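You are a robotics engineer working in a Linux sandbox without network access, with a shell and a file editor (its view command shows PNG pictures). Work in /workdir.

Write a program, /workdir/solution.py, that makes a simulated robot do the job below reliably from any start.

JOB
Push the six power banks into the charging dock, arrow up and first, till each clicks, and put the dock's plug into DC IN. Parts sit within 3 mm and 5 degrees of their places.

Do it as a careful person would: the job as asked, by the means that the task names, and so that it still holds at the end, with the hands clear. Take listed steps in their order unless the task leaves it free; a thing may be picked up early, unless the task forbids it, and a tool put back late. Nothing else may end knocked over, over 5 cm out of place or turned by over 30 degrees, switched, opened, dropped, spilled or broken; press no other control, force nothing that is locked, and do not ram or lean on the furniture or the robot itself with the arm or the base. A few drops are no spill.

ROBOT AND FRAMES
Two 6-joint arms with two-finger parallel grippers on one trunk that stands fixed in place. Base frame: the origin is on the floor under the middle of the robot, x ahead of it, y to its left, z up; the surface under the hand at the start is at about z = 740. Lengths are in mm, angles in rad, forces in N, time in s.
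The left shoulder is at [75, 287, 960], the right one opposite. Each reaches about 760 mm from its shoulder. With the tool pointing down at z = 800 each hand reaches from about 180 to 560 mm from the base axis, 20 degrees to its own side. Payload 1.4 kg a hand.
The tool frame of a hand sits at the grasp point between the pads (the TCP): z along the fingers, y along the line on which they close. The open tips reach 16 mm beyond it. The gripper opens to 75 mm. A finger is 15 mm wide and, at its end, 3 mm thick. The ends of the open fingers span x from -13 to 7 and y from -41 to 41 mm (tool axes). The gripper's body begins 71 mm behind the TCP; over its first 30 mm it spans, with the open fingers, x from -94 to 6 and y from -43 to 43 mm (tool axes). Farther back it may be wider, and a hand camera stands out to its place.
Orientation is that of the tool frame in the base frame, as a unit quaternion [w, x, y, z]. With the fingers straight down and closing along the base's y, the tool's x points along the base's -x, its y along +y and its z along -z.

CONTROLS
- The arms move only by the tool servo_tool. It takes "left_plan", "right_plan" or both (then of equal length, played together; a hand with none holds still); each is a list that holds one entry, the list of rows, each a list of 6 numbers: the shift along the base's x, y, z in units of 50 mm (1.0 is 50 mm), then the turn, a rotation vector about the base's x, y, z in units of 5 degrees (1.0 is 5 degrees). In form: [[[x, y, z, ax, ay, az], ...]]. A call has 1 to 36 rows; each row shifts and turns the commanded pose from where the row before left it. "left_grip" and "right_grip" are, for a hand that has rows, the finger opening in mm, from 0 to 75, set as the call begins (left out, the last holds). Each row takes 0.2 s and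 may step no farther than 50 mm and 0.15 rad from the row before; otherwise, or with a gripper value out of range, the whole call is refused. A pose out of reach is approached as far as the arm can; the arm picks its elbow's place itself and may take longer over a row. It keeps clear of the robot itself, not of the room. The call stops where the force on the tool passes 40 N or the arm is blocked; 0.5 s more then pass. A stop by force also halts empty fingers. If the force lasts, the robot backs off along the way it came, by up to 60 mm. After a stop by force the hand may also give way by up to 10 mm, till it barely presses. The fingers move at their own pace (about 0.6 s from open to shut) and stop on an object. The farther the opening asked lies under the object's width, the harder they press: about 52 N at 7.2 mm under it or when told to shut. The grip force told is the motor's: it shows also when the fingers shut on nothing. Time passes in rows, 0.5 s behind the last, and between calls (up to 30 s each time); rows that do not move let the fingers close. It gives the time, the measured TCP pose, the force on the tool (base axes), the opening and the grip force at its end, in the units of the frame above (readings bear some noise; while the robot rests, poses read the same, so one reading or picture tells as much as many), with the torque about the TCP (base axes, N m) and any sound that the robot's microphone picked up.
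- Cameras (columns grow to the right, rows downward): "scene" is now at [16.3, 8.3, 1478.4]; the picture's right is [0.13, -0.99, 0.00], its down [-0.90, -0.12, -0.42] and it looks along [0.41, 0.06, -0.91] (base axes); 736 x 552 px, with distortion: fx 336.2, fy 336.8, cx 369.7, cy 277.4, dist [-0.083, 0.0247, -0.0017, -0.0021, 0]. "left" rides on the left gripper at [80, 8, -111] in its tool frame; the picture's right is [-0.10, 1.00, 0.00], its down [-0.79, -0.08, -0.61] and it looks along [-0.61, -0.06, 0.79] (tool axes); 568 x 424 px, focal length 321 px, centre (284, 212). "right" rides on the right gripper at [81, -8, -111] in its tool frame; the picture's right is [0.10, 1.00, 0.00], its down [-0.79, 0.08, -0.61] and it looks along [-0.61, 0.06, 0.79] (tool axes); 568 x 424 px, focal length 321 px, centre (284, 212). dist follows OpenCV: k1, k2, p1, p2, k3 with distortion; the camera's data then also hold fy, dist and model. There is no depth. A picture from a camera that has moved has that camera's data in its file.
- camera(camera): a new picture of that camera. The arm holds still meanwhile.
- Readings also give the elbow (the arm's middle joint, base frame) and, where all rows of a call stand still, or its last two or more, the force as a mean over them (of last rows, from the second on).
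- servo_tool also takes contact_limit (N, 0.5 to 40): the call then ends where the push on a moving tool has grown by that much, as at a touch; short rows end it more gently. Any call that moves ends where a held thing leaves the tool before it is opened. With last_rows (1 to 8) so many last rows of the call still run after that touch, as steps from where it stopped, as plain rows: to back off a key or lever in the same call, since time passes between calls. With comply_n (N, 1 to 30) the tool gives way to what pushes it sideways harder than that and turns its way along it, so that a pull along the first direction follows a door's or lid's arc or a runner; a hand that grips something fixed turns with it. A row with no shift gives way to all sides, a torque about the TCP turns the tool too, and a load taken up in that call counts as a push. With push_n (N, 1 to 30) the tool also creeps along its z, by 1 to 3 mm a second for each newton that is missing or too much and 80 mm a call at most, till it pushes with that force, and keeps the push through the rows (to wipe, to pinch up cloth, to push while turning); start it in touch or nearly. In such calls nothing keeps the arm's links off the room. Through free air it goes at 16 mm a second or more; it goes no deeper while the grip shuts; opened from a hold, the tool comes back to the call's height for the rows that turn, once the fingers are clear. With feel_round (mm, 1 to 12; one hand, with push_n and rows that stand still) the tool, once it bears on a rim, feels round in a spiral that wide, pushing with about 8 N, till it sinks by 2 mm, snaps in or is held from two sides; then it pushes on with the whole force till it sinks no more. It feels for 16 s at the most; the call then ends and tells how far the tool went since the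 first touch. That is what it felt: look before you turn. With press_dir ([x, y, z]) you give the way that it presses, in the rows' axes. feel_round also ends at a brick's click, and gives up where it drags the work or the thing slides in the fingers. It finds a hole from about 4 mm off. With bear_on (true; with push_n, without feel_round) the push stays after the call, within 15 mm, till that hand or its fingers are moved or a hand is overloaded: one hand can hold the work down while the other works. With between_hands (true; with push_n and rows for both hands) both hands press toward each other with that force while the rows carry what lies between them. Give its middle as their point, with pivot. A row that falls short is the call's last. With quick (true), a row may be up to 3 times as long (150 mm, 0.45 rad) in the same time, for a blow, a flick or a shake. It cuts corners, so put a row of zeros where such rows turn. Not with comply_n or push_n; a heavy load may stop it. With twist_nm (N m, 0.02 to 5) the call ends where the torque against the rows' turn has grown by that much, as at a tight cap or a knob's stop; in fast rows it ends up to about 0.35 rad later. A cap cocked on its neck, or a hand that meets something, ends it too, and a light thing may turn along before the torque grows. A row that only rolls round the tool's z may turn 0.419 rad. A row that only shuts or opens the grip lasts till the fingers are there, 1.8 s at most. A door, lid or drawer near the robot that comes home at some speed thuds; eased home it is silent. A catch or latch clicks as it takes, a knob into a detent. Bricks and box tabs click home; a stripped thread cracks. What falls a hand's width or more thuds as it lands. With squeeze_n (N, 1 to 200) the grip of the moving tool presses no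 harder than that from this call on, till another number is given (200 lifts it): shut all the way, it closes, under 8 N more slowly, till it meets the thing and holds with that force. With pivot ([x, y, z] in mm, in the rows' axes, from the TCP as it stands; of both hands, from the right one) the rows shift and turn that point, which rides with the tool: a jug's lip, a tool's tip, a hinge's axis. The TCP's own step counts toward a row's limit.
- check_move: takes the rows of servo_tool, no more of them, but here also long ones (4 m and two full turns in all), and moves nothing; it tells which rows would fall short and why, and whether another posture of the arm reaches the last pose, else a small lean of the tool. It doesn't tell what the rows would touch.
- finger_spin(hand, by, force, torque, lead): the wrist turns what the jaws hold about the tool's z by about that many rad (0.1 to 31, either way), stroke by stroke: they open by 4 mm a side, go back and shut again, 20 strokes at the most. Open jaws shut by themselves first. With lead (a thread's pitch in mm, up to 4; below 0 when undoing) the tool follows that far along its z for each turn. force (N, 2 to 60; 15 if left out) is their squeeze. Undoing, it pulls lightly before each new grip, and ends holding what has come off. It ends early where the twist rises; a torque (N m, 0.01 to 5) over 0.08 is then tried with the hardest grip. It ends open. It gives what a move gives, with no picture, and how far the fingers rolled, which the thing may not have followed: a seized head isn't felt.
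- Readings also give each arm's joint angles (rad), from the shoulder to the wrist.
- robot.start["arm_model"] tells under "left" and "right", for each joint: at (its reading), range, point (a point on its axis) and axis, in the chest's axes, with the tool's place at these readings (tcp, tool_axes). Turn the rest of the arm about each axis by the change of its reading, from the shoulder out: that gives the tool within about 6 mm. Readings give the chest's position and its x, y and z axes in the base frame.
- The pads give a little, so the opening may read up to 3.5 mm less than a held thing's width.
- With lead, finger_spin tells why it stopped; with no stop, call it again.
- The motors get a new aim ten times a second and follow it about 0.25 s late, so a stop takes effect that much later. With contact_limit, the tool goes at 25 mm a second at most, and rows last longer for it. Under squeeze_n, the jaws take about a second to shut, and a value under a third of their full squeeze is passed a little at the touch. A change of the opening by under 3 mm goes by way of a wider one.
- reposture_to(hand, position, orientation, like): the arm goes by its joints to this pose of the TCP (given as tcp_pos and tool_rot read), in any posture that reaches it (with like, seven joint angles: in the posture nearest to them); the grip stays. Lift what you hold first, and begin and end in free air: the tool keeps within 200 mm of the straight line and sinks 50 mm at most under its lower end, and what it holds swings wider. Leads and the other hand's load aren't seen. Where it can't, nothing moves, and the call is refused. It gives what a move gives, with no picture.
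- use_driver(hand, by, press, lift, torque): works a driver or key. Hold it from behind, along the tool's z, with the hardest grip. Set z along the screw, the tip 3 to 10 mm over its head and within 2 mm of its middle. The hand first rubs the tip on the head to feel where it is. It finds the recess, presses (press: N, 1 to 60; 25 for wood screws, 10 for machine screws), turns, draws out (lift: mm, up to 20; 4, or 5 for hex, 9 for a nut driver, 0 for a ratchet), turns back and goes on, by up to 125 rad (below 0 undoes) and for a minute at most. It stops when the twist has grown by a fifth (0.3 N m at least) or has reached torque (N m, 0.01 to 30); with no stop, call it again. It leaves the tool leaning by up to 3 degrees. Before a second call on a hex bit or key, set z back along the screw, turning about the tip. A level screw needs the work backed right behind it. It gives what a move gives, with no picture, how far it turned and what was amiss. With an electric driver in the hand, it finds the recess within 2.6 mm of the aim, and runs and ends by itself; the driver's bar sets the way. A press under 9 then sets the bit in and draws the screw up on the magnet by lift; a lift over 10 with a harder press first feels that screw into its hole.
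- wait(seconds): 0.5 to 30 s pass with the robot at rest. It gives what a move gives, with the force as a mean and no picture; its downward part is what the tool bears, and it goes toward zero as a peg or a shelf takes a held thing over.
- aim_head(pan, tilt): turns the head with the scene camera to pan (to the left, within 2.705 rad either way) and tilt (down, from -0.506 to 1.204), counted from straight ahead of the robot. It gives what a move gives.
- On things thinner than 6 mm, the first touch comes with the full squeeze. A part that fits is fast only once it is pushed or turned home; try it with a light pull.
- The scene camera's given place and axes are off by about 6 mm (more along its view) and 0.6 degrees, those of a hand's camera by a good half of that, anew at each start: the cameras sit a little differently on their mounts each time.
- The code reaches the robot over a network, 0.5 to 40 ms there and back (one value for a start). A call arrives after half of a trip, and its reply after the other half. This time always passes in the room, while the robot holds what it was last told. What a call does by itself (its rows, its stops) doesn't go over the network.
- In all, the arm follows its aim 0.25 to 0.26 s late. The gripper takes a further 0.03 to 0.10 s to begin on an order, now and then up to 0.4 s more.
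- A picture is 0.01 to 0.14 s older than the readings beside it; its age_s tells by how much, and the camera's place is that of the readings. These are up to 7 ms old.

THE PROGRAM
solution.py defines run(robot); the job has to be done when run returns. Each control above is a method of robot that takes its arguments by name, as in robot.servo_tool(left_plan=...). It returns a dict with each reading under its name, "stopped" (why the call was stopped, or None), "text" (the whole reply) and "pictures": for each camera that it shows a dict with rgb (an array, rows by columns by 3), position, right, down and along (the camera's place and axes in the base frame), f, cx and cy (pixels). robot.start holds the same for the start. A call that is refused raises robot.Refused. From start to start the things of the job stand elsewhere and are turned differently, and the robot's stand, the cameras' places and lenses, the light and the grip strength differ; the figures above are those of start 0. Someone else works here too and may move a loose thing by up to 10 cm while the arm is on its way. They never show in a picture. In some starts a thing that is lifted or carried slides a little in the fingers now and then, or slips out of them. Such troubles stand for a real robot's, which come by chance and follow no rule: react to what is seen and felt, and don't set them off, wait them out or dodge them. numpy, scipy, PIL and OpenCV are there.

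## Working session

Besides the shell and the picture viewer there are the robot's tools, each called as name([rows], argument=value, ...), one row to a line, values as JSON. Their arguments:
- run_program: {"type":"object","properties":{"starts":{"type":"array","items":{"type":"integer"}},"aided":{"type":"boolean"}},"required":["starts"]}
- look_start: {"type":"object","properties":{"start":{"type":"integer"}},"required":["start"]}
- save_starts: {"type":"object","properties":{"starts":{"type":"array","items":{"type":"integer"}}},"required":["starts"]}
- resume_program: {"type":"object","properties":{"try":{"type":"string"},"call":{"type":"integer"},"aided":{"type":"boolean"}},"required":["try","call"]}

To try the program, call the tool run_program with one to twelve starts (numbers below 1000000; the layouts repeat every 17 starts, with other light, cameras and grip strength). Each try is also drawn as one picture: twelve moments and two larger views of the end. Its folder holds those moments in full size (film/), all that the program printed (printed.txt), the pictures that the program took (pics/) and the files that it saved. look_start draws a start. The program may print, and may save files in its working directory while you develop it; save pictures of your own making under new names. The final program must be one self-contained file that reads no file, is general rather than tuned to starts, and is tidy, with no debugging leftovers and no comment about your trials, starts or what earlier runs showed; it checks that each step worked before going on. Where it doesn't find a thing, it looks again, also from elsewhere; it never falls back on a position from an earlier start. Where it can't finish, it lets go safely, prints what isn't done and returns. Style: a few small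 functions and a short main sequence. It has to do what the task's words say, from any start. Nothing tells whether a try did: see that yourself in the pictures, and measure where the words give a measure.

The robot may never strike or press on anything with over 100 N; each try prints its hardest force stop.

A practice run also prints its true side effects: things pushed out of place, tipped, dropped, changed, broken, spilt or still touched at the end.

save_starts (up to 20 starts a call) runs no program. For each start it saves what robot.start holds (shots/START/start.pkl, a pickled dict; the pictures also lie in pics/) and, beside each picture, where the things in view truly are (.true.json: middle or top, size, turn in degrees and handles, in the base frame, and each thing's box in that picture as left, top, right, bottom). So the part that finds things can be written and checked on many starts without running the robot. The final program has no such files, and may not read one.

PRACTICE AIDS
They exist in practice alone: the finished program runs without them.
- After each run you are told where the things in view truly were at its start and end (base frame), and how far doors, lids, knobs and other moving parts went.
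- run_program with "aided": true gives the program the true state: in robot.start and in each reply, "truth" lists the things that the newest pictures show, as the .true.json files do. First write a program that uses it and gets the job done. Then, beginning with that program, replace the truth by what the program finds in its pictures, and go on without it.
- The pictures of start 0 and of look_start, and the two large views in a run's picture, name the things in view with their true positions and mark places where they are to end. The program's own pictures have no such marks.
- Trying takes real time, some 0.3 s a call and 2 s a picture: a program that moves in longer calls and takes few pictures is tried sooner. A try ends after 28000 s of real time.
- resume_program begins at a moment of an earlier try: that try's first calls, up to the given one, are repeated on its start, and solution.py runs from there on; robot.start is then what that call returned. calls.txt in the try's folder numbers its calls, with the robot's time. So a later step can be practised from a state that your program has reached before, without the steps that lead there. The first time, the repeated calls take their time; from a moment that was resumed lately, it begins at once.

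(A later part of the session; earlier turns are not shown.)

View /workdir/tmp/a.png

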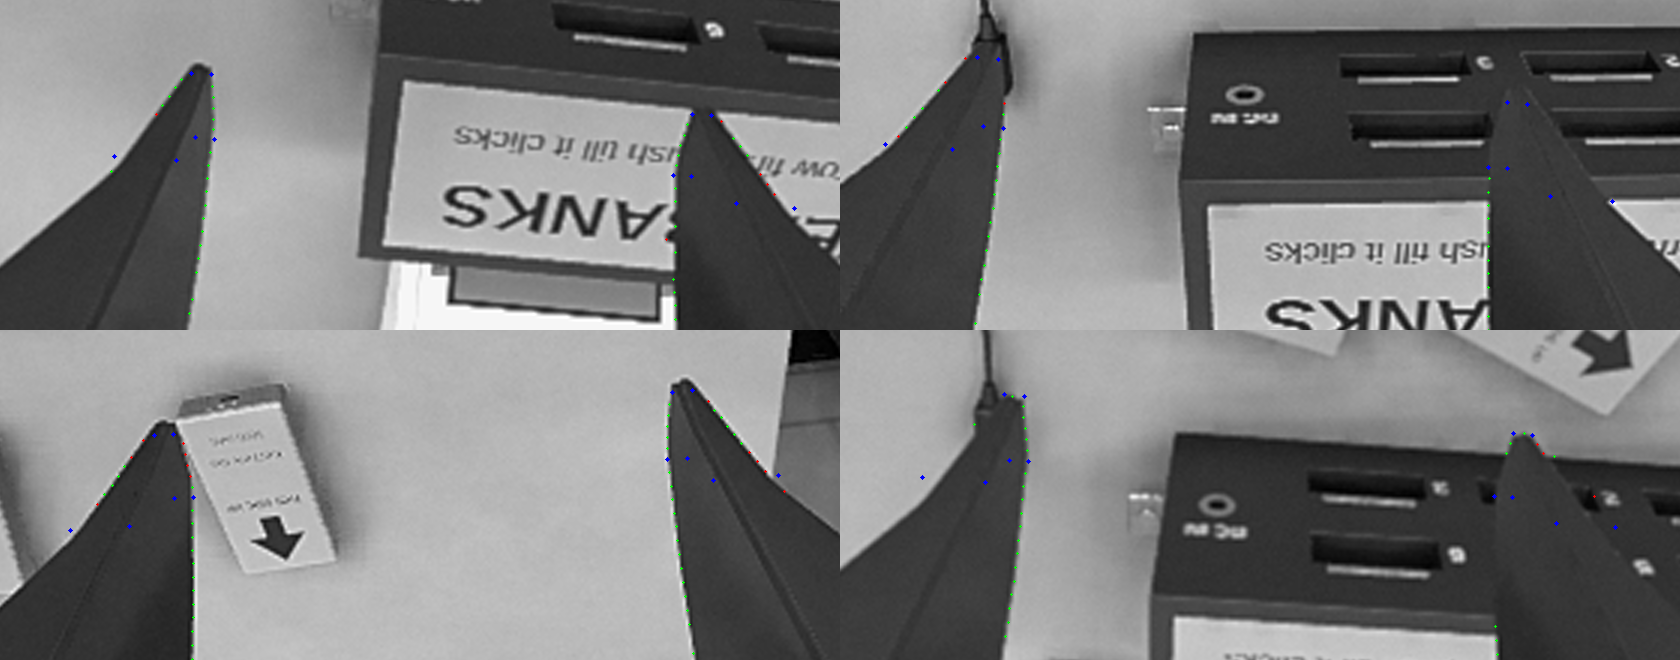

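```bash
cd /workdir; ls; ls src tmp; cat src/a_geometry.py
```

```text
pics
runs
shots
solution.py
src
start0
tmp
src:
a_geometry.py
b_vision.py

tmp:
P.npy
a.png
b.png
ba.py
c.png
explore_head.py
fits.pkl
geo0.py
ims.pkl
kin.py
lay.pkl
left.png
m0.png
m1.png
m2.png
mont.py
obs.pkl
p1.py
reach.txt
rect.py
right.png
t1.py
t2.py
t3.py
t4.py
t5.py
t6.py
t7.py
t8.py
zoom.py
"""Load six power banks into the charging dock and put the dock's plug into DC IN.

Lengths are in mm and angles in degrees. Poses are 4x4 matrices. The dock's frame has its origin at
the middle of its front foot, x into the slots and z up; a part's x points the way it goes in.
"""
import heapq
import itertools
from collections import namedtuple

import cv2
import numpy as np
from numpy.linalg import inv, norm
from scipy.linalg import block_diag
from scipy.ndimage import map_coordinates
from scipy.spatial.transform import Rotation

# ---------------------------------------------------------------- shapes

SIGNS = np.array(list(itertools.product((-1, 1), repeat=3)))
UP = np.array([0., 0., 1.])
TABLE_Z = 740.
DOCK_SIZE = np.array([100., 290., 116.])
LABEL_SIZE = np.array([82., 272., 0.])
SLOTS = [np.array([0., y, z]) for z in (34., 82.) for y in (100., 22., -56.)]
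JACK = np.array([0., -122., 58.])
ARROW = np.array([(13.5, 5), (27, 5), (27, 15), (44, 0), (27, -15), (27, -5), (13.5, -5)])
ROBOT_BASE = (np.array([41., 0., 830.]), np.array([238., 860., 60.]))
SIDES = {"left": 1, "right": -1}
# A finger from its end upward, in tool axes: z, least x, most x, thickness.
FINGER = np.array([(14, -10, 2, 3), (-11, -30, 4, 8), (-22, -40, 5, 12), (-39, -58, 7, 19),
                   (-52, -97, 9, 26), (-70, -97, 9, 28)], float)
FINGER_END = np.array([-4., 0., 14.])

Part = namedtuple("Part", "name size rounding dark")
BANK = Part("power bank", np.array([104., 52., 18.]), 2.5, False)
PLUG = Part("plug", np.array([28., 14., 14.]), 2.0, True)


class Setback(Exception):
    """A step did not work; the job may go on from a new look at the table."""


# ---------------------------------------------------------------- poses

def frame(x=0., y=0., z=0., rx=0., ry=0., rz=0.):
    """The pose with this position and this rotation vector."""
    pose = np.eye(4)
    pose[:3, :3] = cv2.Rodrigues(np.radians([rx, ry, rz]))[0]
    pose[:3, 3] = x, y, z
    return pose


def twist(pose):
    """The six numbers from which frame() makes this pose."""
    return np.r_[pose[:3, 3], Rotation.from_matrix(pose[:3, :3]).as_rotvec(degrees=True)]


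def put(pose, points):
    return np.asarray(points, float) @ np.swapaxes(pose[..., :3, :3], -1, -2) + (
        pose[:3, 3] if pose.ndim == 2 else pose[:, None, :3, 3])


def unit(vectors):
    return vectors / (norm(vectors, axis=-1, keepdims=True) + 1e-12)


def dot(a, b):
    return (a * b).sum(-1)


def heading(pose):
    return np.degrees(np.arctan2(pose[1, 0], pose[0, 0]))


def stance(tilt, yaw=0., roll=0.):
    """The tool with its fingers down, leaning ahead by tilt."""
    return frame(rz=yaw) @ frame(rx=roll) @ frame(ry=-tilt) @ np.diag([-1., 1., -1., 1.])


def difference(a, b):
    """Shift and turn from pose a to pose b, in base axes."""
    return np.r_[b[:3, 3] - a[:3, 3], twist(b @ inv(a))[3:]]


def distance(a, b):
    step = difference(a, b)
    return norm(step[:3]) + 2.5 * norm(step[3:])


def between(a, b, shift, turn):
    """The poses after a on the straight way to b, at most so far apart."""
    step = difference(a, b)
    count = int(np.ceil(max(norm(step[:3]) / shift, norm(step[3:]) / turn, 1)))
    steps = np.outer(np.arange(1, count + 1) / count, step)
    poses = np.tile(a, (count, 1, 1))
    poses[:, :3, :3] = Rotation.from_rotvec(steps[:, 3:], degrees=True).as_matrix() @ a[:3, :3]
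    poses[:, :3, 3] += steps[:, :3]
    return poses


def grid(*axes):
    return np.stack(np.meshgrid(*axes, indexing="ij"), -1).reshape(-1, len(axes)).astype(float)


# ---------------------------------------------------------------- the arm

def linkage(tool, side):
    """Joint axes, points on them, and the room left to the arm's limits, for tool poses."""
    x, z, tcp = tool[..., :3, 0], tool[..., :3, 2], tool[..., :3, 3]
    foot = np.array([60., 300. * side, 960.]) + 0 * tcp
    wrist = tcp - 166.3 * z - 44. * x
    out = unit((wrist - foot) * [1, 1, 0])
    across = np.cross(UP, out)
    link = unit(z - dot(z, across)[..., None] * across)
    swivel = np.cross(link, across)
    shoulder, knuckle = foot + 20. * out, wrist - 74. * link
    upper, fore, span = 264., 252.2, norm(knuckle - shoulder, axis=-1)

    def pitch(v):
        return np.arctan2(v[..., 2], dot(v, out))

    rise = pitch(knuckle - shoulder) + np.arccos(np.clip(
        (upper ** 2 + span ** 2 - fore ** 2) / (2 * upper * span), -1, 1))
    elbow = shoulder + upper * (np.cos(rise)[..., None] * out + np.sin(rise)[..., None] * UP)
    bend = pitch(knuckle - elbow) - 0.24 - pitch(link)
    roll = np.arccos(np.clip(-dot(x, swivel), -1, 1))
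    room = np.min([(upper + fore - span) / 1.5, (span - 120) / 1.5,
                   np.degrees(1.536 - np.abs(bend)), np.degrees(2.059 - roll)], axis=0)
    return [UP + 0 * out, across, across, across, swivel, z], [foot, shoulder, elbow, knuckle, wrist, wrist], room


def hand_shape(gap, side):
    """Balls (x, y, z, radius in tool axes) that cover the fingers, the gripper and its camera."""
    balls = []
    for z in np.linspace(14, -70, 11):
        least, most, thick = (np.interp(-z, -FINGER[:, 0], FINGER[:, i]) for i in (1, 2, 3))
        ys = [s * (gap / 2 + t) for s in (1, -1) for t in (0, thick)]
        balls.append(grid(np.linspace(least, most, int((most - least) / 14) + 2), ys, [z], [0]))
    balls.append(grid(np.linspace(-85, -5, 5), np.linspace(-36, 36, 5), [-85], [14]))
    balls.append(grid([-44], [0], [-115, -140, -170], [40]))
    balls.append(grid([15, 30, 45, 60], [8 * side], [-125], [8]))
    balls.append(grid([86], [8 * side], [-123], [21]))
    return np.vstack(balls)


def part_shape(part, grip):
    """Balls that cover a part which sits at grip in the tool's frame."""
    half = part.size / 2 - 4
    centres = grid(*(np.linspace(-h, h, int(h / 7) + 2) for h in half))
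    return np.c_[put(grip, centres), np.full(len(centres), 4.)]


def clearance(tools, balls, boxes):
    """The least distance between balls that ride on the tool poses and boxes (pose, size)."""
    points, radii = put(tools, balls[:, :3]).reshape(-1, 3), np.tile(balls[:, 3], len(tools))
    least = np.inf
    for pose, size in boxes:
        beyond = np.abs(put(inv(pose), points)) - size / 2
        outside = np.maximum(beyond, 0)
        least = min(least, (np.sqrt(dot(outside, outside)) + np.minimum(beyond.max(1), 0) - radii).min())
    return least
```

```bash
cd /workdir; cat src/b_vision.py
```

```text
# ---------------------------------------------------------------- pictures

class View:
    """A picture, its camera as read, and maps of how bright and how orange it is."""

    def __init__(self, camera, picture, tool=None):
        self.camera, self.tool = camera, tool
        axes = np.c_[picture["right"], picture["down"], picture["along"]]
        self.pose = frame(*picture["position"], *Rotation.from_matrix(axes).as_rotvec(degrees=True))
        self.matrix = np.array([[picture["f"], 0, picture["cx"]],
                                [0, picture.get("fy", picture["f"]), picture["cy"]], [0, 0, 1.]])
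        self.dist = np.array(picture.get("dist", np.zeros(5)), float)
        rgb = picture["rgb"].astype(np.float32)
        grey = rgb.mean(2)
        plain = np.ptp(rgb, axis=2) < 0.35 * grey + 5
        neutral = np.median(rgb[plain & (grey >= np.percentile(grey[plain], 70))], axis=0)
        red, green, blue = cv2.split(rgb / neutral)
        self.grey = (red + green + blue) / 3
        self.chroma = red - blue
        self.orange = (red - blue) / (red + blue + 0.25)

    def project(self, points):
        """Pixels of points that are given in the camera's frame."""
        x, y = np.moveaxis(points[..., :2] / np.maximum(points[..., 2:], 1), -1, 0)
        k1, k2, p1, p2, k3 = self.dist
        r2 = np.minimum(x * x + y * y, 3)
        gain = 1 + r2 * (k1 + r2 * (k2 + r2 * k3))
        bent = np.stack([x * gain + 2 * p1 * x * y + p2 * (r2 + 2 * x * x),
                         y * gain + 2 * p2 * x * y + p1 * (r2 + 2 * y * y)], -1)
        return bent * np.diag(self.matrix)[:2] + self.matrix[:2, 2]

    def on_level(self, pose, pixels, z):
        """Where pixels lie on the level z, for the camera at pose."""
        flat = cv2.undistortPoints(np.array(pixels, float).reshape(-1, 1, 2), self.matrix, self.dist)[:, 0]
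        rays = np.c_[flat, np.ones(len(flat))] @ pose[:3, :3].T
        return pose[:3, 3] + rays * (z - pose[2, 3]) / np.minimum(rays[:, 2:], -0.05)

    def at(self, image, pose, points, outside=0.):
        """The image's values at points of a thing whose pose in the camera's frame is given."""
        return sample(image, self.project(put(pose, points)), outside)


def sample(image, pixels, outside=0.):
    return map_coordinates(image, [pixels[..., 1], pixels[..., 0]], order=1, cval=outside)


def summit(before, top, after):
    """Where a parabola through three neighbouring values peaks, counted from the middle one."""
    return 0.5 * (before - after) / np.minimum(before - 2 * top + after, -1e-9)


# Points of a model, the picture directions in which they were measured, and where they were seen.
Matches = namedtuple("Matches", "points normals pixels sought noise")


def match_outline(view, pose, reach, corners, rounding, dark):
    """Find the outline of a convex thing within reach pixels of where pose puts it."""
    placed = put(pose, corners)
    pixels = view.project(placed)
    ring = cv2.convexHull(pixels.astype(np.float32), returnPoints=False).ravel()
    points, normals = [], []
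    for i, j in zip(ring, np.roll(ring, -1)):
        outward = unit(np.cross(placed[i], placed[j]))
        outward *= np.sign(outward @ (placed[i] - placed.mean(0)))
        count = int(np.clip(norm(pixels[i] - pixels[j]) / 4, 1, 14))
        points += list(np.linspace(placed[i], placed[j], count + 2)[1:-1] + rounding * outward)
        normals += [unit(outward[:2])] * count
    points, normals = np.array(points), np.array(normals)
    steps = np.arange(-reach - 3, reach + 3.1, 0.5)
    lines = view.project(points)[:, None] + steps[:, None] * normals[:, None]
    value = sample(-view.grey if dark else view.chroma, lines, np.nan)
    drop = np.nan_to_num(value[:, 4:-8] - value[:, 8:-4])
    if dark:
        plausible = value[:, :-12] > 0.8 * value[:, 12:]
    else:
        orange = sample(view.orange, lines, np.nan)
        plausible = (orange[:, :-12] > 0.25) & (orange[:, 12:] < 0.2)
    score = drop * plausible * (1 - 0.5 * (steps[6:-6] / reach) ** 2)
    rows, best = np.arange(len(points)), score[:, 1:-1].argmax(1) + 1
    before, top, after = (drop[rows, best + k] for k in (-1, 0, 1))
    good = (score[rows, best] > 0.06) & (top >= before) & (top >= after)
    found = lines[rows, best + 6] + 0.5 * summit(before, top, after)[:, None] * normals
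    return Matches(put(inv(pose), points)[good], normals[good], found[good], len(points), 0.8)


def match_part(part):
    corners = SIGNS * (part.size / 2 - part.rounding)
    return lambda view, pose, reach: match_outline(view, pose, reach, corners, part.rounding, part.dark)


def match_label(view, pose, reach):
    corners = SIGNS[::2] * LABEL_SIZE / 2 + DOCK_SIZE * [0.5, 0, 1]
    return match_outline(view, pose, reach, corners, 0, False)


def match_fingers(gap):
    def match(view, pose, reach):
        both = []
        for side in (1, -1):
            corners = [(x, side * (gap / 2 + y), z) for z, least, most, thick in FINGER[:2]
                       for x in (least, most) for y in (0, thick)]
            both.append(match_outline(view, pose, reach, np.array(corners), 0, True))
        return Matches(*(np.vstack([m[k] for m in both]) for k in range(3)), sum(m.sought for m in both), 0.8)
    return match


def face_marks():
    """Place, pattern (2 px a mm) and blur of the digits, strip ends and ring on the dock's face."""
    def inside(d):
        return (1 - np.tanh(d / 0.9)) / 2

    y, z = np.meshgrid(*[np.arange(-20, 21) / 2] * 2)
    marks = [(JACK + [-0.7, 0, 0], inside(np.hypot(y, z) - 7.5) - 1.5 * inside(np.hypot(y, z) - 3.5), 0.1)]
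    for slot in SLOTS:
        marks.append((slot + [-0.2, 33.5, 0], np.exp(-(y / 3.2) ** 4 - (z / 4.6) ** 4)[6:-6, 8:-8], 2.))
        for side in (1, -1):
            strip = inside(np.abs(z) - 1.4) * inside(-side * y)
            marks.append((slot + [-0.3, side * 20.3, 13.9], strip[10:-10, 6:-6], 0.1))
    return [(place, pattern.astype(np.float32), blur) for place, pattern, blur in marks]


FACE_MARKS = face_marks()


def match_face(view, pose, reach):
    """Find the marks on the dock's face within reach mm of where pose puts them."""
    points, pixels, slack = [], [], int(2 * reach)
    for place, pattern, blur in FACE_MARKS:
        rows, columns = np.array(pattern.shape) // 2 + slack
        y, z = np.meshgrid(-np.arange(-columns, columns + 1) / 2, -np.arange(-rows, rows + 1) / 2)
        patch = view.at(view.grey, pose, place + np.stack([0 * y, y, z], -1), -1)
        score = cv2.matchTemplate(cv2.GaussianBlur(patch, (0, 0), blur), pattern, cv2.TM_CCOEFF_NORMED)
        j, k = np.unravel_index(score.argmax(), score.shape)
        seen = patch[j:j + pattern.shape[0], k:k + pattern.shape[1]]
        if 0 < j < 2 * slack and 0 < k < 2 * slack and score[j, k] > 0.75 and seen.min() > 0 and seen.std() > 0.04:
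            off = np.array([0, k - slack + summit(*score[j, k - 1:k + 2]), j - slack + summit(*score[j - 1:j + 2, k])])
            points += [place] * 2
            pixels += [view.project(put(pose, place - off / 2))] * 2
    return Matches(np.reshape(points, (-1, 3)), np.tile(np.eye(2), (len(points) // 2, 1)),
                   np.reshape(pixels, (-1, 2)), 2 * len(FACE_MARKS), 0.3)


def spot_dock(view):
    """The dock's rough pose, from the orange label on its top; None if that is not in view."""
    orange = view.orange > 0.3
    if not orange.any():
        return None
    mask = orange & (view.chroma > 0.6 * np.percentile(view.chroma[orange], 75))
    for contour in cv2.findContours(mask.astype(np.uint8), cv2.RETR_EXTERNAL, cv2.CHAIN_APPROX_NONE)[0]:
        rim = view.on_level(view.pose, contour, TABLE_Z + DOCK_SIZE[2])[:, :2].astype(np.float32)
        (x, y), sides, angle = cv2.minAreaRect(rim)
        if (np.abs(sorted(sides) - LABEL_SIZE[:2]) < (15, 25)).all() and cv2.contourArea(rim) > 0.8 * np.prod(sides):
            away = np.degrees(np.arctan2(y, x))
            yaw = away + (angle + 90 * (sides[0] > sides[1]) - away + 90) % 180 - 90
            return frame(x, y, TABLE_Z, rz=yaw) @ frame(-DOCK_SIZE[0] / 2)
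    return None


def search_dock(view, guess):
    """The dock's pose in the camera's frame that best fits its colours, some degrees round guess."""
    depth, width, height = DOCK_SIZE
    along = np.linspace(5 - width / 2, width / 2 - 5, 24)
    orange = cv2.GaussianBlur(np.clip(view.orange / 0.35, 0, 1), (0, 0), 2)
    dark = cv2.GaussianBlur(np.clip(1.6 - 2 * view.grey, 0, 1), (0, 0), 2)
    strips = np.vstack([slot + grid([0], np.linspace(-18, 18, 10), [13.9]) for slot in SLOTS])
    terms = [(1., orange, grid(np.linspace(14, depth - 14, 5), along * 0.93, [height])), (1., orange, strips),
             (0.7, dark, grid([4, depth - 4], along, [height])), (1., dark, grid([0], along, [5, 17, 58, 108])),
             (-0.5, dark, grid([-8], along, [0]))]

    def best(poses):
        return poses[sum(w * view.at(image, poses, points).mean(1) for w, image, points in terms).argmax()]

    turns = grid(np.arange(-10, 11), np.arange(-10, 11), np.arange(-9, 10, 3))
    pose = best(np.array([frame(0, 0, 0, *turn) for turn in turns]) @ guess)
    random, middle = np.random.default_rng(0), frame(30, 0, 80)
    for scale in (4, 3, 2, 2, 1.5, 1, 1, 0.5):
        tries = np.r_[np.zeros((1, 6)), random.normal(size=(150, 6)) * scale * [1, 1, 1, 0.4, 0.4, 0.4]]
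        pose = best(pose @ middle @ np.array([frame(*t) for t in tries]) @ inv(middle))
    return pose


# ---------------------------------------------------------------- what is believed

def solve(errors, mean, cov, x, noise, tolerance):
    """Robust Gauss-Newton under a normal prior; returns the estimate, its covariance and the errors."""
    prior = inv(cov)
    for scale in np.geomspace(tolerance, 0.5, 5):
        error = errors(x)
        slope = np.array([errors(x + step) - error for step in np.eye(len(x)) * 1e-4]).T / 1e-4
        weighted = slope.T / (noise ** 2 * (1 + (error / scale) ** 2))
        after = inv(weighted @ slope + prior)
        x = x - after @ (weighted @ error + prior @ (x - mean))
    return x, after, errors(x)


Sight = namedtuple("Sight", "pose share state cov")


class Belief:
    """The dock's pose and how far the joints and cameras truly lie from their readings.

    Every picture refines it. An arm has fixed joint offsets, a sag under its weight and a small
    stray part that is forgotten as it moves on.
    """
    DOCK, MOUNT = slice(0, 6), {"scene": slice(6, 12), "left": slice(12, 18), "right": slice(18, 24)}
    OFFSET = {"left": slice(24, 30), "right": slice(30, 36)}
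    SAG = {"left": slice(36, 42), "right": slice(42, 48)}
    STRAY = {"left": slice(48, 54), "right": slice(54, 60)}
    STRAY_SIZE = np.array([0.1, 0.1, 0.15, 0.3, 0.25, 0.25])

    def __init__(self, dock):
        self.first_dock, self.state = dock, np.zeros(60)
        self.cov = np.diag(np.r_[25, 25, 4, 0.05, 0.05, 2, 6, 6, 10, 0.6, 0.6, 0.6,
                                 [3, 3, 5, 0.35, 0.35, 0.35] * 2, [1.2, 1.2, 1.2, 3, 2, 3] * 2,
                                 [0.01, 0.3, 0.4, 1.2, 1, 0.3] * 2, self.STRAY_SIZE, self.STRAY_SIZE] ** 2)

    def dock(self, state=None):
        return self.first_dock @ frame(*(self.state if state is None else state)[self.DOCK])

    def bias(self, name, tool):
        """A function of the state: what turns this arm's read poses near tool into true ones."""
        axes, points, _ = linkage(tool, SIDES[name])
        axes, points = np.array(axes), np.array(points)
        lever = dot(np.cross(UP, put(tool, [-44, 0, -110]) - points), axes) / 100

        def bias(state):
            total = np.eye(4)
            angles = state[self.OFFSET[name]] + state[self.STRAY[name]] + state[self.SAG[name]] * lever
            for axis, point, angle in zip(axes, points, angles):
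                turn = frame(0, 0, 0, *axis * angle)
                turn[:3, 3] = point - turn[:3, :3] @ point
                total = total @ turn
            return total
        return bias

    def true(self, name, read):
        return self.bias(name, read)(self.state) @ read

    def read(self, name, true):
        read = true
        for _ in range(4):
            read = inv(self.bias(name, read)(self.state)) @ true
        return read

    def camera(self, view):
        """A function of the state: the camera's true pose for this view."""
        bias = self.bias(view.camera, view.tool) if view.camera in SIDES else lambda state: np.eye(4)
        return lambda state: bias(state) @ view.pose @ frame(*state[self.MOUNT[view.camera]])

    def moved(self, name, way):
        keep, stray = 0.9 * np.exp(-way / 150), self.STRAY[name]
        self.state[stray] *= keep
        self.cov[stray] *= keep
        self.cov[:, stray] *= keep
        self.cov[stray, stray] += np.diag((1 - keep ** 2) * self.STRAY_SIZE ** 2)

    def sight(self, view, place, match, reaches, spread=(0.01,) * 6, hint=None):
        """Fit a thing, expected at place(state) give or take spread, to a view.

        The result holds its pose in the frame of place, the share of its features that fit and the
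        belief that would follow. hint is a pose in the camera's frame from which to start.
        """
        camera = self.camera(view)
        x = mean = np.r_[self.state, np.zeros(6)]
        cov = block_diag(self.cov, np.diag(np.square(spread)))

        def seen(x):
            return inv(camera(x)) @ place(x) @ frame(*x[-6:])

        if hint is not None:
            x = solve(lambda x: twist(inv(hint) @ seen(x)) * [0.1, 0.1, 0.1, 0.1, 0.1, 0.1], mean, cov, x, 0.1, 10)[0]
        for reach in reaches:
            m = match(view, seen(x), reach)
            if len(m.points) < 4:
                return Sight(np.eye(4), 0., self.state, self.cov)
            x, after, error = solve(lambda x: dot(view.project(put(seen(x), m.points)) - m.pixels, m.normals),
                                    mean, cov, x, m.noise, reach)
        DEBUG.append(dict(view=view, m=m, error=error, seen=seen(x), jump=twist(inv(seen(mean)) @ seen(x))))  # DBG
        return Sight(frame(*x[-6:]), (np.abs(error) < 1).sum() / m.sought, x[:-6], after[:-6, :-6])

    def adopt(self, sight, least):
        """Take over what a sight taught if enough of it fitted."""
        if sight.share >= least:
            self.state, self.cov = sight.state, sight.cov
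        return sight.share >= least
```

```bash
cd /workdir; cat tmp/t8.py; cat tmp/explore_head.py; cat tmp/mont.py; cat tmp/zoom.py; cat shots/0/pics/*scene*.true.json | head -150
```

```text
import pickle,time,json
DEBUG=[]
exec(open('src/a_geometry.py').read());exec(open('src/b_vision.py').read())
np.set_printoptions(precision=2,suppress=True,linewidth=200)
def rd(r,h):
    q=r[h+'_tool_rot'];return frame(*r[h+'_tcp_pos'],*Rotation.from_quat([*q[1:],q[0]]).as_rotvec(degrees=True))
if __name__=='__main__':
  # finger model: bundle adjustment over start pictures
  G=[]
  for i in range(17):
    s=pickle.load(open(f'shots/{i}/start.pkl','rb'))
    for h in SIDES:
        T=rd(s,h);v=View(h,s['pictures'][h],T);B=Belief(np.eye(4))
        if i<2:
            a,p,room=linkage(T,SIDES[h]);print(p[2],s[h+'_elbow'],room,twist(inv(T)@v.pose))
        bias=B.bias(h,T)
        S=B.sight(v,lambda x:bias(x)@T,match_fingers(s[h+'_finger_gap']),(14,8,4,3))
        if S.share>.45:
            G.append(S.state[B.MOUNT[h]]);d=DEBUG[-1];print(i,h,round(S.share,2),G[-1][:3],np.median(np.abs(d['error'])).round(2))
  print(np.mean(G,0),np.std(G,0))
  ims=[]
  for d in DEBUG[:34]:
    im=cv2.cvtColor(cv2.resize((d['view'].grey.clip(0,1.3)*190).astype(np.uint8),None,fx=3,fy=3,interpolation=cv2.INTER_CUBIC),8)
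    for p,e in zip(d['m'].pixels,d['error']): cv2.circle(im,tuple(((p+.5)*3).astype(int)),1,(0,255,0) if abs(e)<1 else (0,0,255),-1)
    for p in d['view'].project(put(d['seen'],[(x,s*(37.4+y),z) for s in (1,-1) for z,l,m,t in FINGER[:2] for x in (l,m) for y in (0,t)])): cv2.circle(im,tuple(((p+.5)*3).astype(int)),2,(255,0,0),-1)
    ims.append(im[450:780,430:1270])
  cv2.imwrite('tmp/a.png',np.vstack([np.hstack([ims[k] for k in r]) for r in ([7,11],[24,31])]))
import numpy as np, pickle
from scipy.spatial.transform import Rotation as Rot
LOG=[];VERB=False
def tool(yaw,tilt,roll=0):
    return (Rot.from_euler('z',yaw,degrees=True)*Rot.from_euler('x',roll,degrees=True)*Rot.from_euler('y',-tilt,degrees=True)).as_matrix()@np.diag([-1.,1,-1])
def q2R(q): return Rot.from_quat([q[1],q[2],q[3],q[0]]).as_matrix()
st={}
def call(n,**k):
    r=getattr(st['robot'],n)(**k); st['r']=r if 'time' in r else st['r']; LOG.append((n,k,r)); return r
def move(h,p,R,grip=None,step=25,**kw):
    r=st['r']; p0=np.array(r[h+'_tcp_pos']); R0=q2R(r[h+'_tool_rot'])
    d=np.array(p)-p0; w=Rot.from_matrix(R@R0.T).as_rotvec()
    n=int(max(1,np.ceil(np.linalg.norm(d)/step),np.ceil(np.linalg.norm(w)/0.1)))
    rows=[list(d/n/50)+list(np.degrees(w)/n/5)]*n
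    k={h+'_plan':[rows]}
    if grip is not None: k[h+'_grip']=grip
    r=call('servo_tool',**k,**kw)
    if VERB: print(h,'aim',p,'got',r[h+'_tcp_pos'],np.degrees(Rot.from_matrix(q2R(r[h+'_tool_rot'])@R.T).as_rotvec()).round(1),r['stopped'],r[h+'_ft_force'])
    return r
def run(robot):
    st['robot']=robot; st['r']=robot.start; LOG.append(('start',{},robot.start))
    try: main()
    finally: pickle.dump(LOG,open('log.pkl','wb'))
import sys,cv2,numpy as np
out=sys.argv[1]; nc=int(sys.argv[2]); sc=float(sys.argv[3])
ims=[]
for f in sys.argv[4:]:
    im=cv2.imread(f)
    if 'scene' not in f and 'film' not in f: im=im[::-1,::-1]
    im=(255*(im/255.)**0.65).astype(np.uint8)
    im=cv2.resize(im,(int(568*sc),int(424*sc)),interpolation=cv2.INTER_CUBIC if sc>1 else cv2.INTER_AREA)
    cv2.putText(im,f.split('/')[-1][:-4],(5,20),0,.6,(0,255,0),2); ims.append(im)
while len(ims)%nc: ims.append(np.zeros_like(ims[0]))
cv2.imwrite(out,np.vstack([np.hstack(ims[i:i+nc]) for i in range(0,len(ims),nc)]))
import sys,cv2,numpy as np
def zoom(f,x0,y0,x1,y1,s,flip=True,grid=20,gam=0.6):
    im=cv2.imread(f) if isinstance(f,str) else f
    if flip: im=im[::-1,::-1]
    im=(255*(im/255.)**gam).astype(np.uint8)
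    im=cv2.resize(im[y0:y1,x0:x1],None,fx=s,fy=s,interpolation=cv2.INTER_CUBIC)
    if grid:
      for x in range(-(-x0//grid)*grid,x1,grid):
        X=int((x-x0+.5)*s); cv2.line(im,(X,0),(X,6),(0,255,0)); cv2.putText(im,str(x),(X-12,18),0,.4,(0,255,0))
        for y in range(-(-y0//grid)*grid,y1,grid): cv2.circle(im,(X,int((y-y0+.5)*s)),1,(0,255,0),-1)
      for y in range(-(-y0//grid)*grid,y1,grid):
        Y=int((y-y0+.5)*s); cv2.putText(im,str(y),(0,Y+4),0,.4,(0,255,0))
    return im
if __name__=='__main__':
    a=sys.argv
    cv2.imwrite(a[1],zoom(a[2],*map(int,a[3:8]),flip='scene' not in a[2]))
{"time_s": 0.0, "things": [{"name": "rental power bank", "centre": [438.0, 203.0, 749.0], "size": [52.0, 18.0, 104.0], "yaw": -77.0, "tilt": 90, "foot_top_z": [740.0, 758.0], "box": [311, 230, 326, 256]}, {"name": "rental power bank", "centre": [498.0, 333.0, 749.0], "size": [52.0, 18.0, 104.0], "yaw": -100.0, "tilt": 90, "foot_top_z": [740.0, 758.0], "box": [251, 192, 287, 232]}, {"name": "rental power bank", "centre": [277.0, 131.0, 749.0], "size": [52.0, 18.0, 104.0], "yaw": -50.0, "tilt": 90, "foot_top_z": [740.0, 758.0], "box": [310, 277, 352, 326]}, {"name": "rental power bank", "centre": [327.0, 329.0, 749.0], "size": [52.0, 18.0, 104.0], "yaw": -119.0, "tilt": 90, "foot_top_z": [740.0, 758.0], "box": [228, 249, 276, 295]}, {"name": "rental power bank", "centre": [212.0, -15.0, 749.0], "size": [52.0, 18.0, 104.0], "yaw": -13.0, "tilt": 90, "foot_top_z": [740.0, 758.0], "box": [366, 318, 419, 352]}, {"name": "rental power bank", "centre": [344.0, -48.0, 749.0], "size": [52.0, 18.0, 104.0], "yaw": -169.0, "tilt": 90, "foot_top_z": [740.0, 758.0], "box": [390, 271, 437, 296]}, {"name": "dock plug", "centre": [365.0, -269.0, 747.0], "size": [14.0, 14.0, 38.0], "yaw": -89.0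, "tilt": 90, "foot_top_z": [740.0, 754.0], "box": [504, 280, 512, 300]}, {"name": "dock cord", "centre": [415.0, -390.0, 743.0], "corners": [[660.0, -450.0, 750.0], [308.0, -273.0, 745.0], [265.0, -347.0, 742.0], [660.0, -450.0, 750.0]], "top_z": 750.0, "box": [507, 194, 571, 335]}, {"name": "dock leaflet", "centre": [654.0, -20.0, 873.0], "size": [420.0, 193.0, 265.0], "yaw": -81.0, "tilt": 0, "foot_top_z": [740.0, 1005.0], "box": [357, 75, 509, 208]}]}
```

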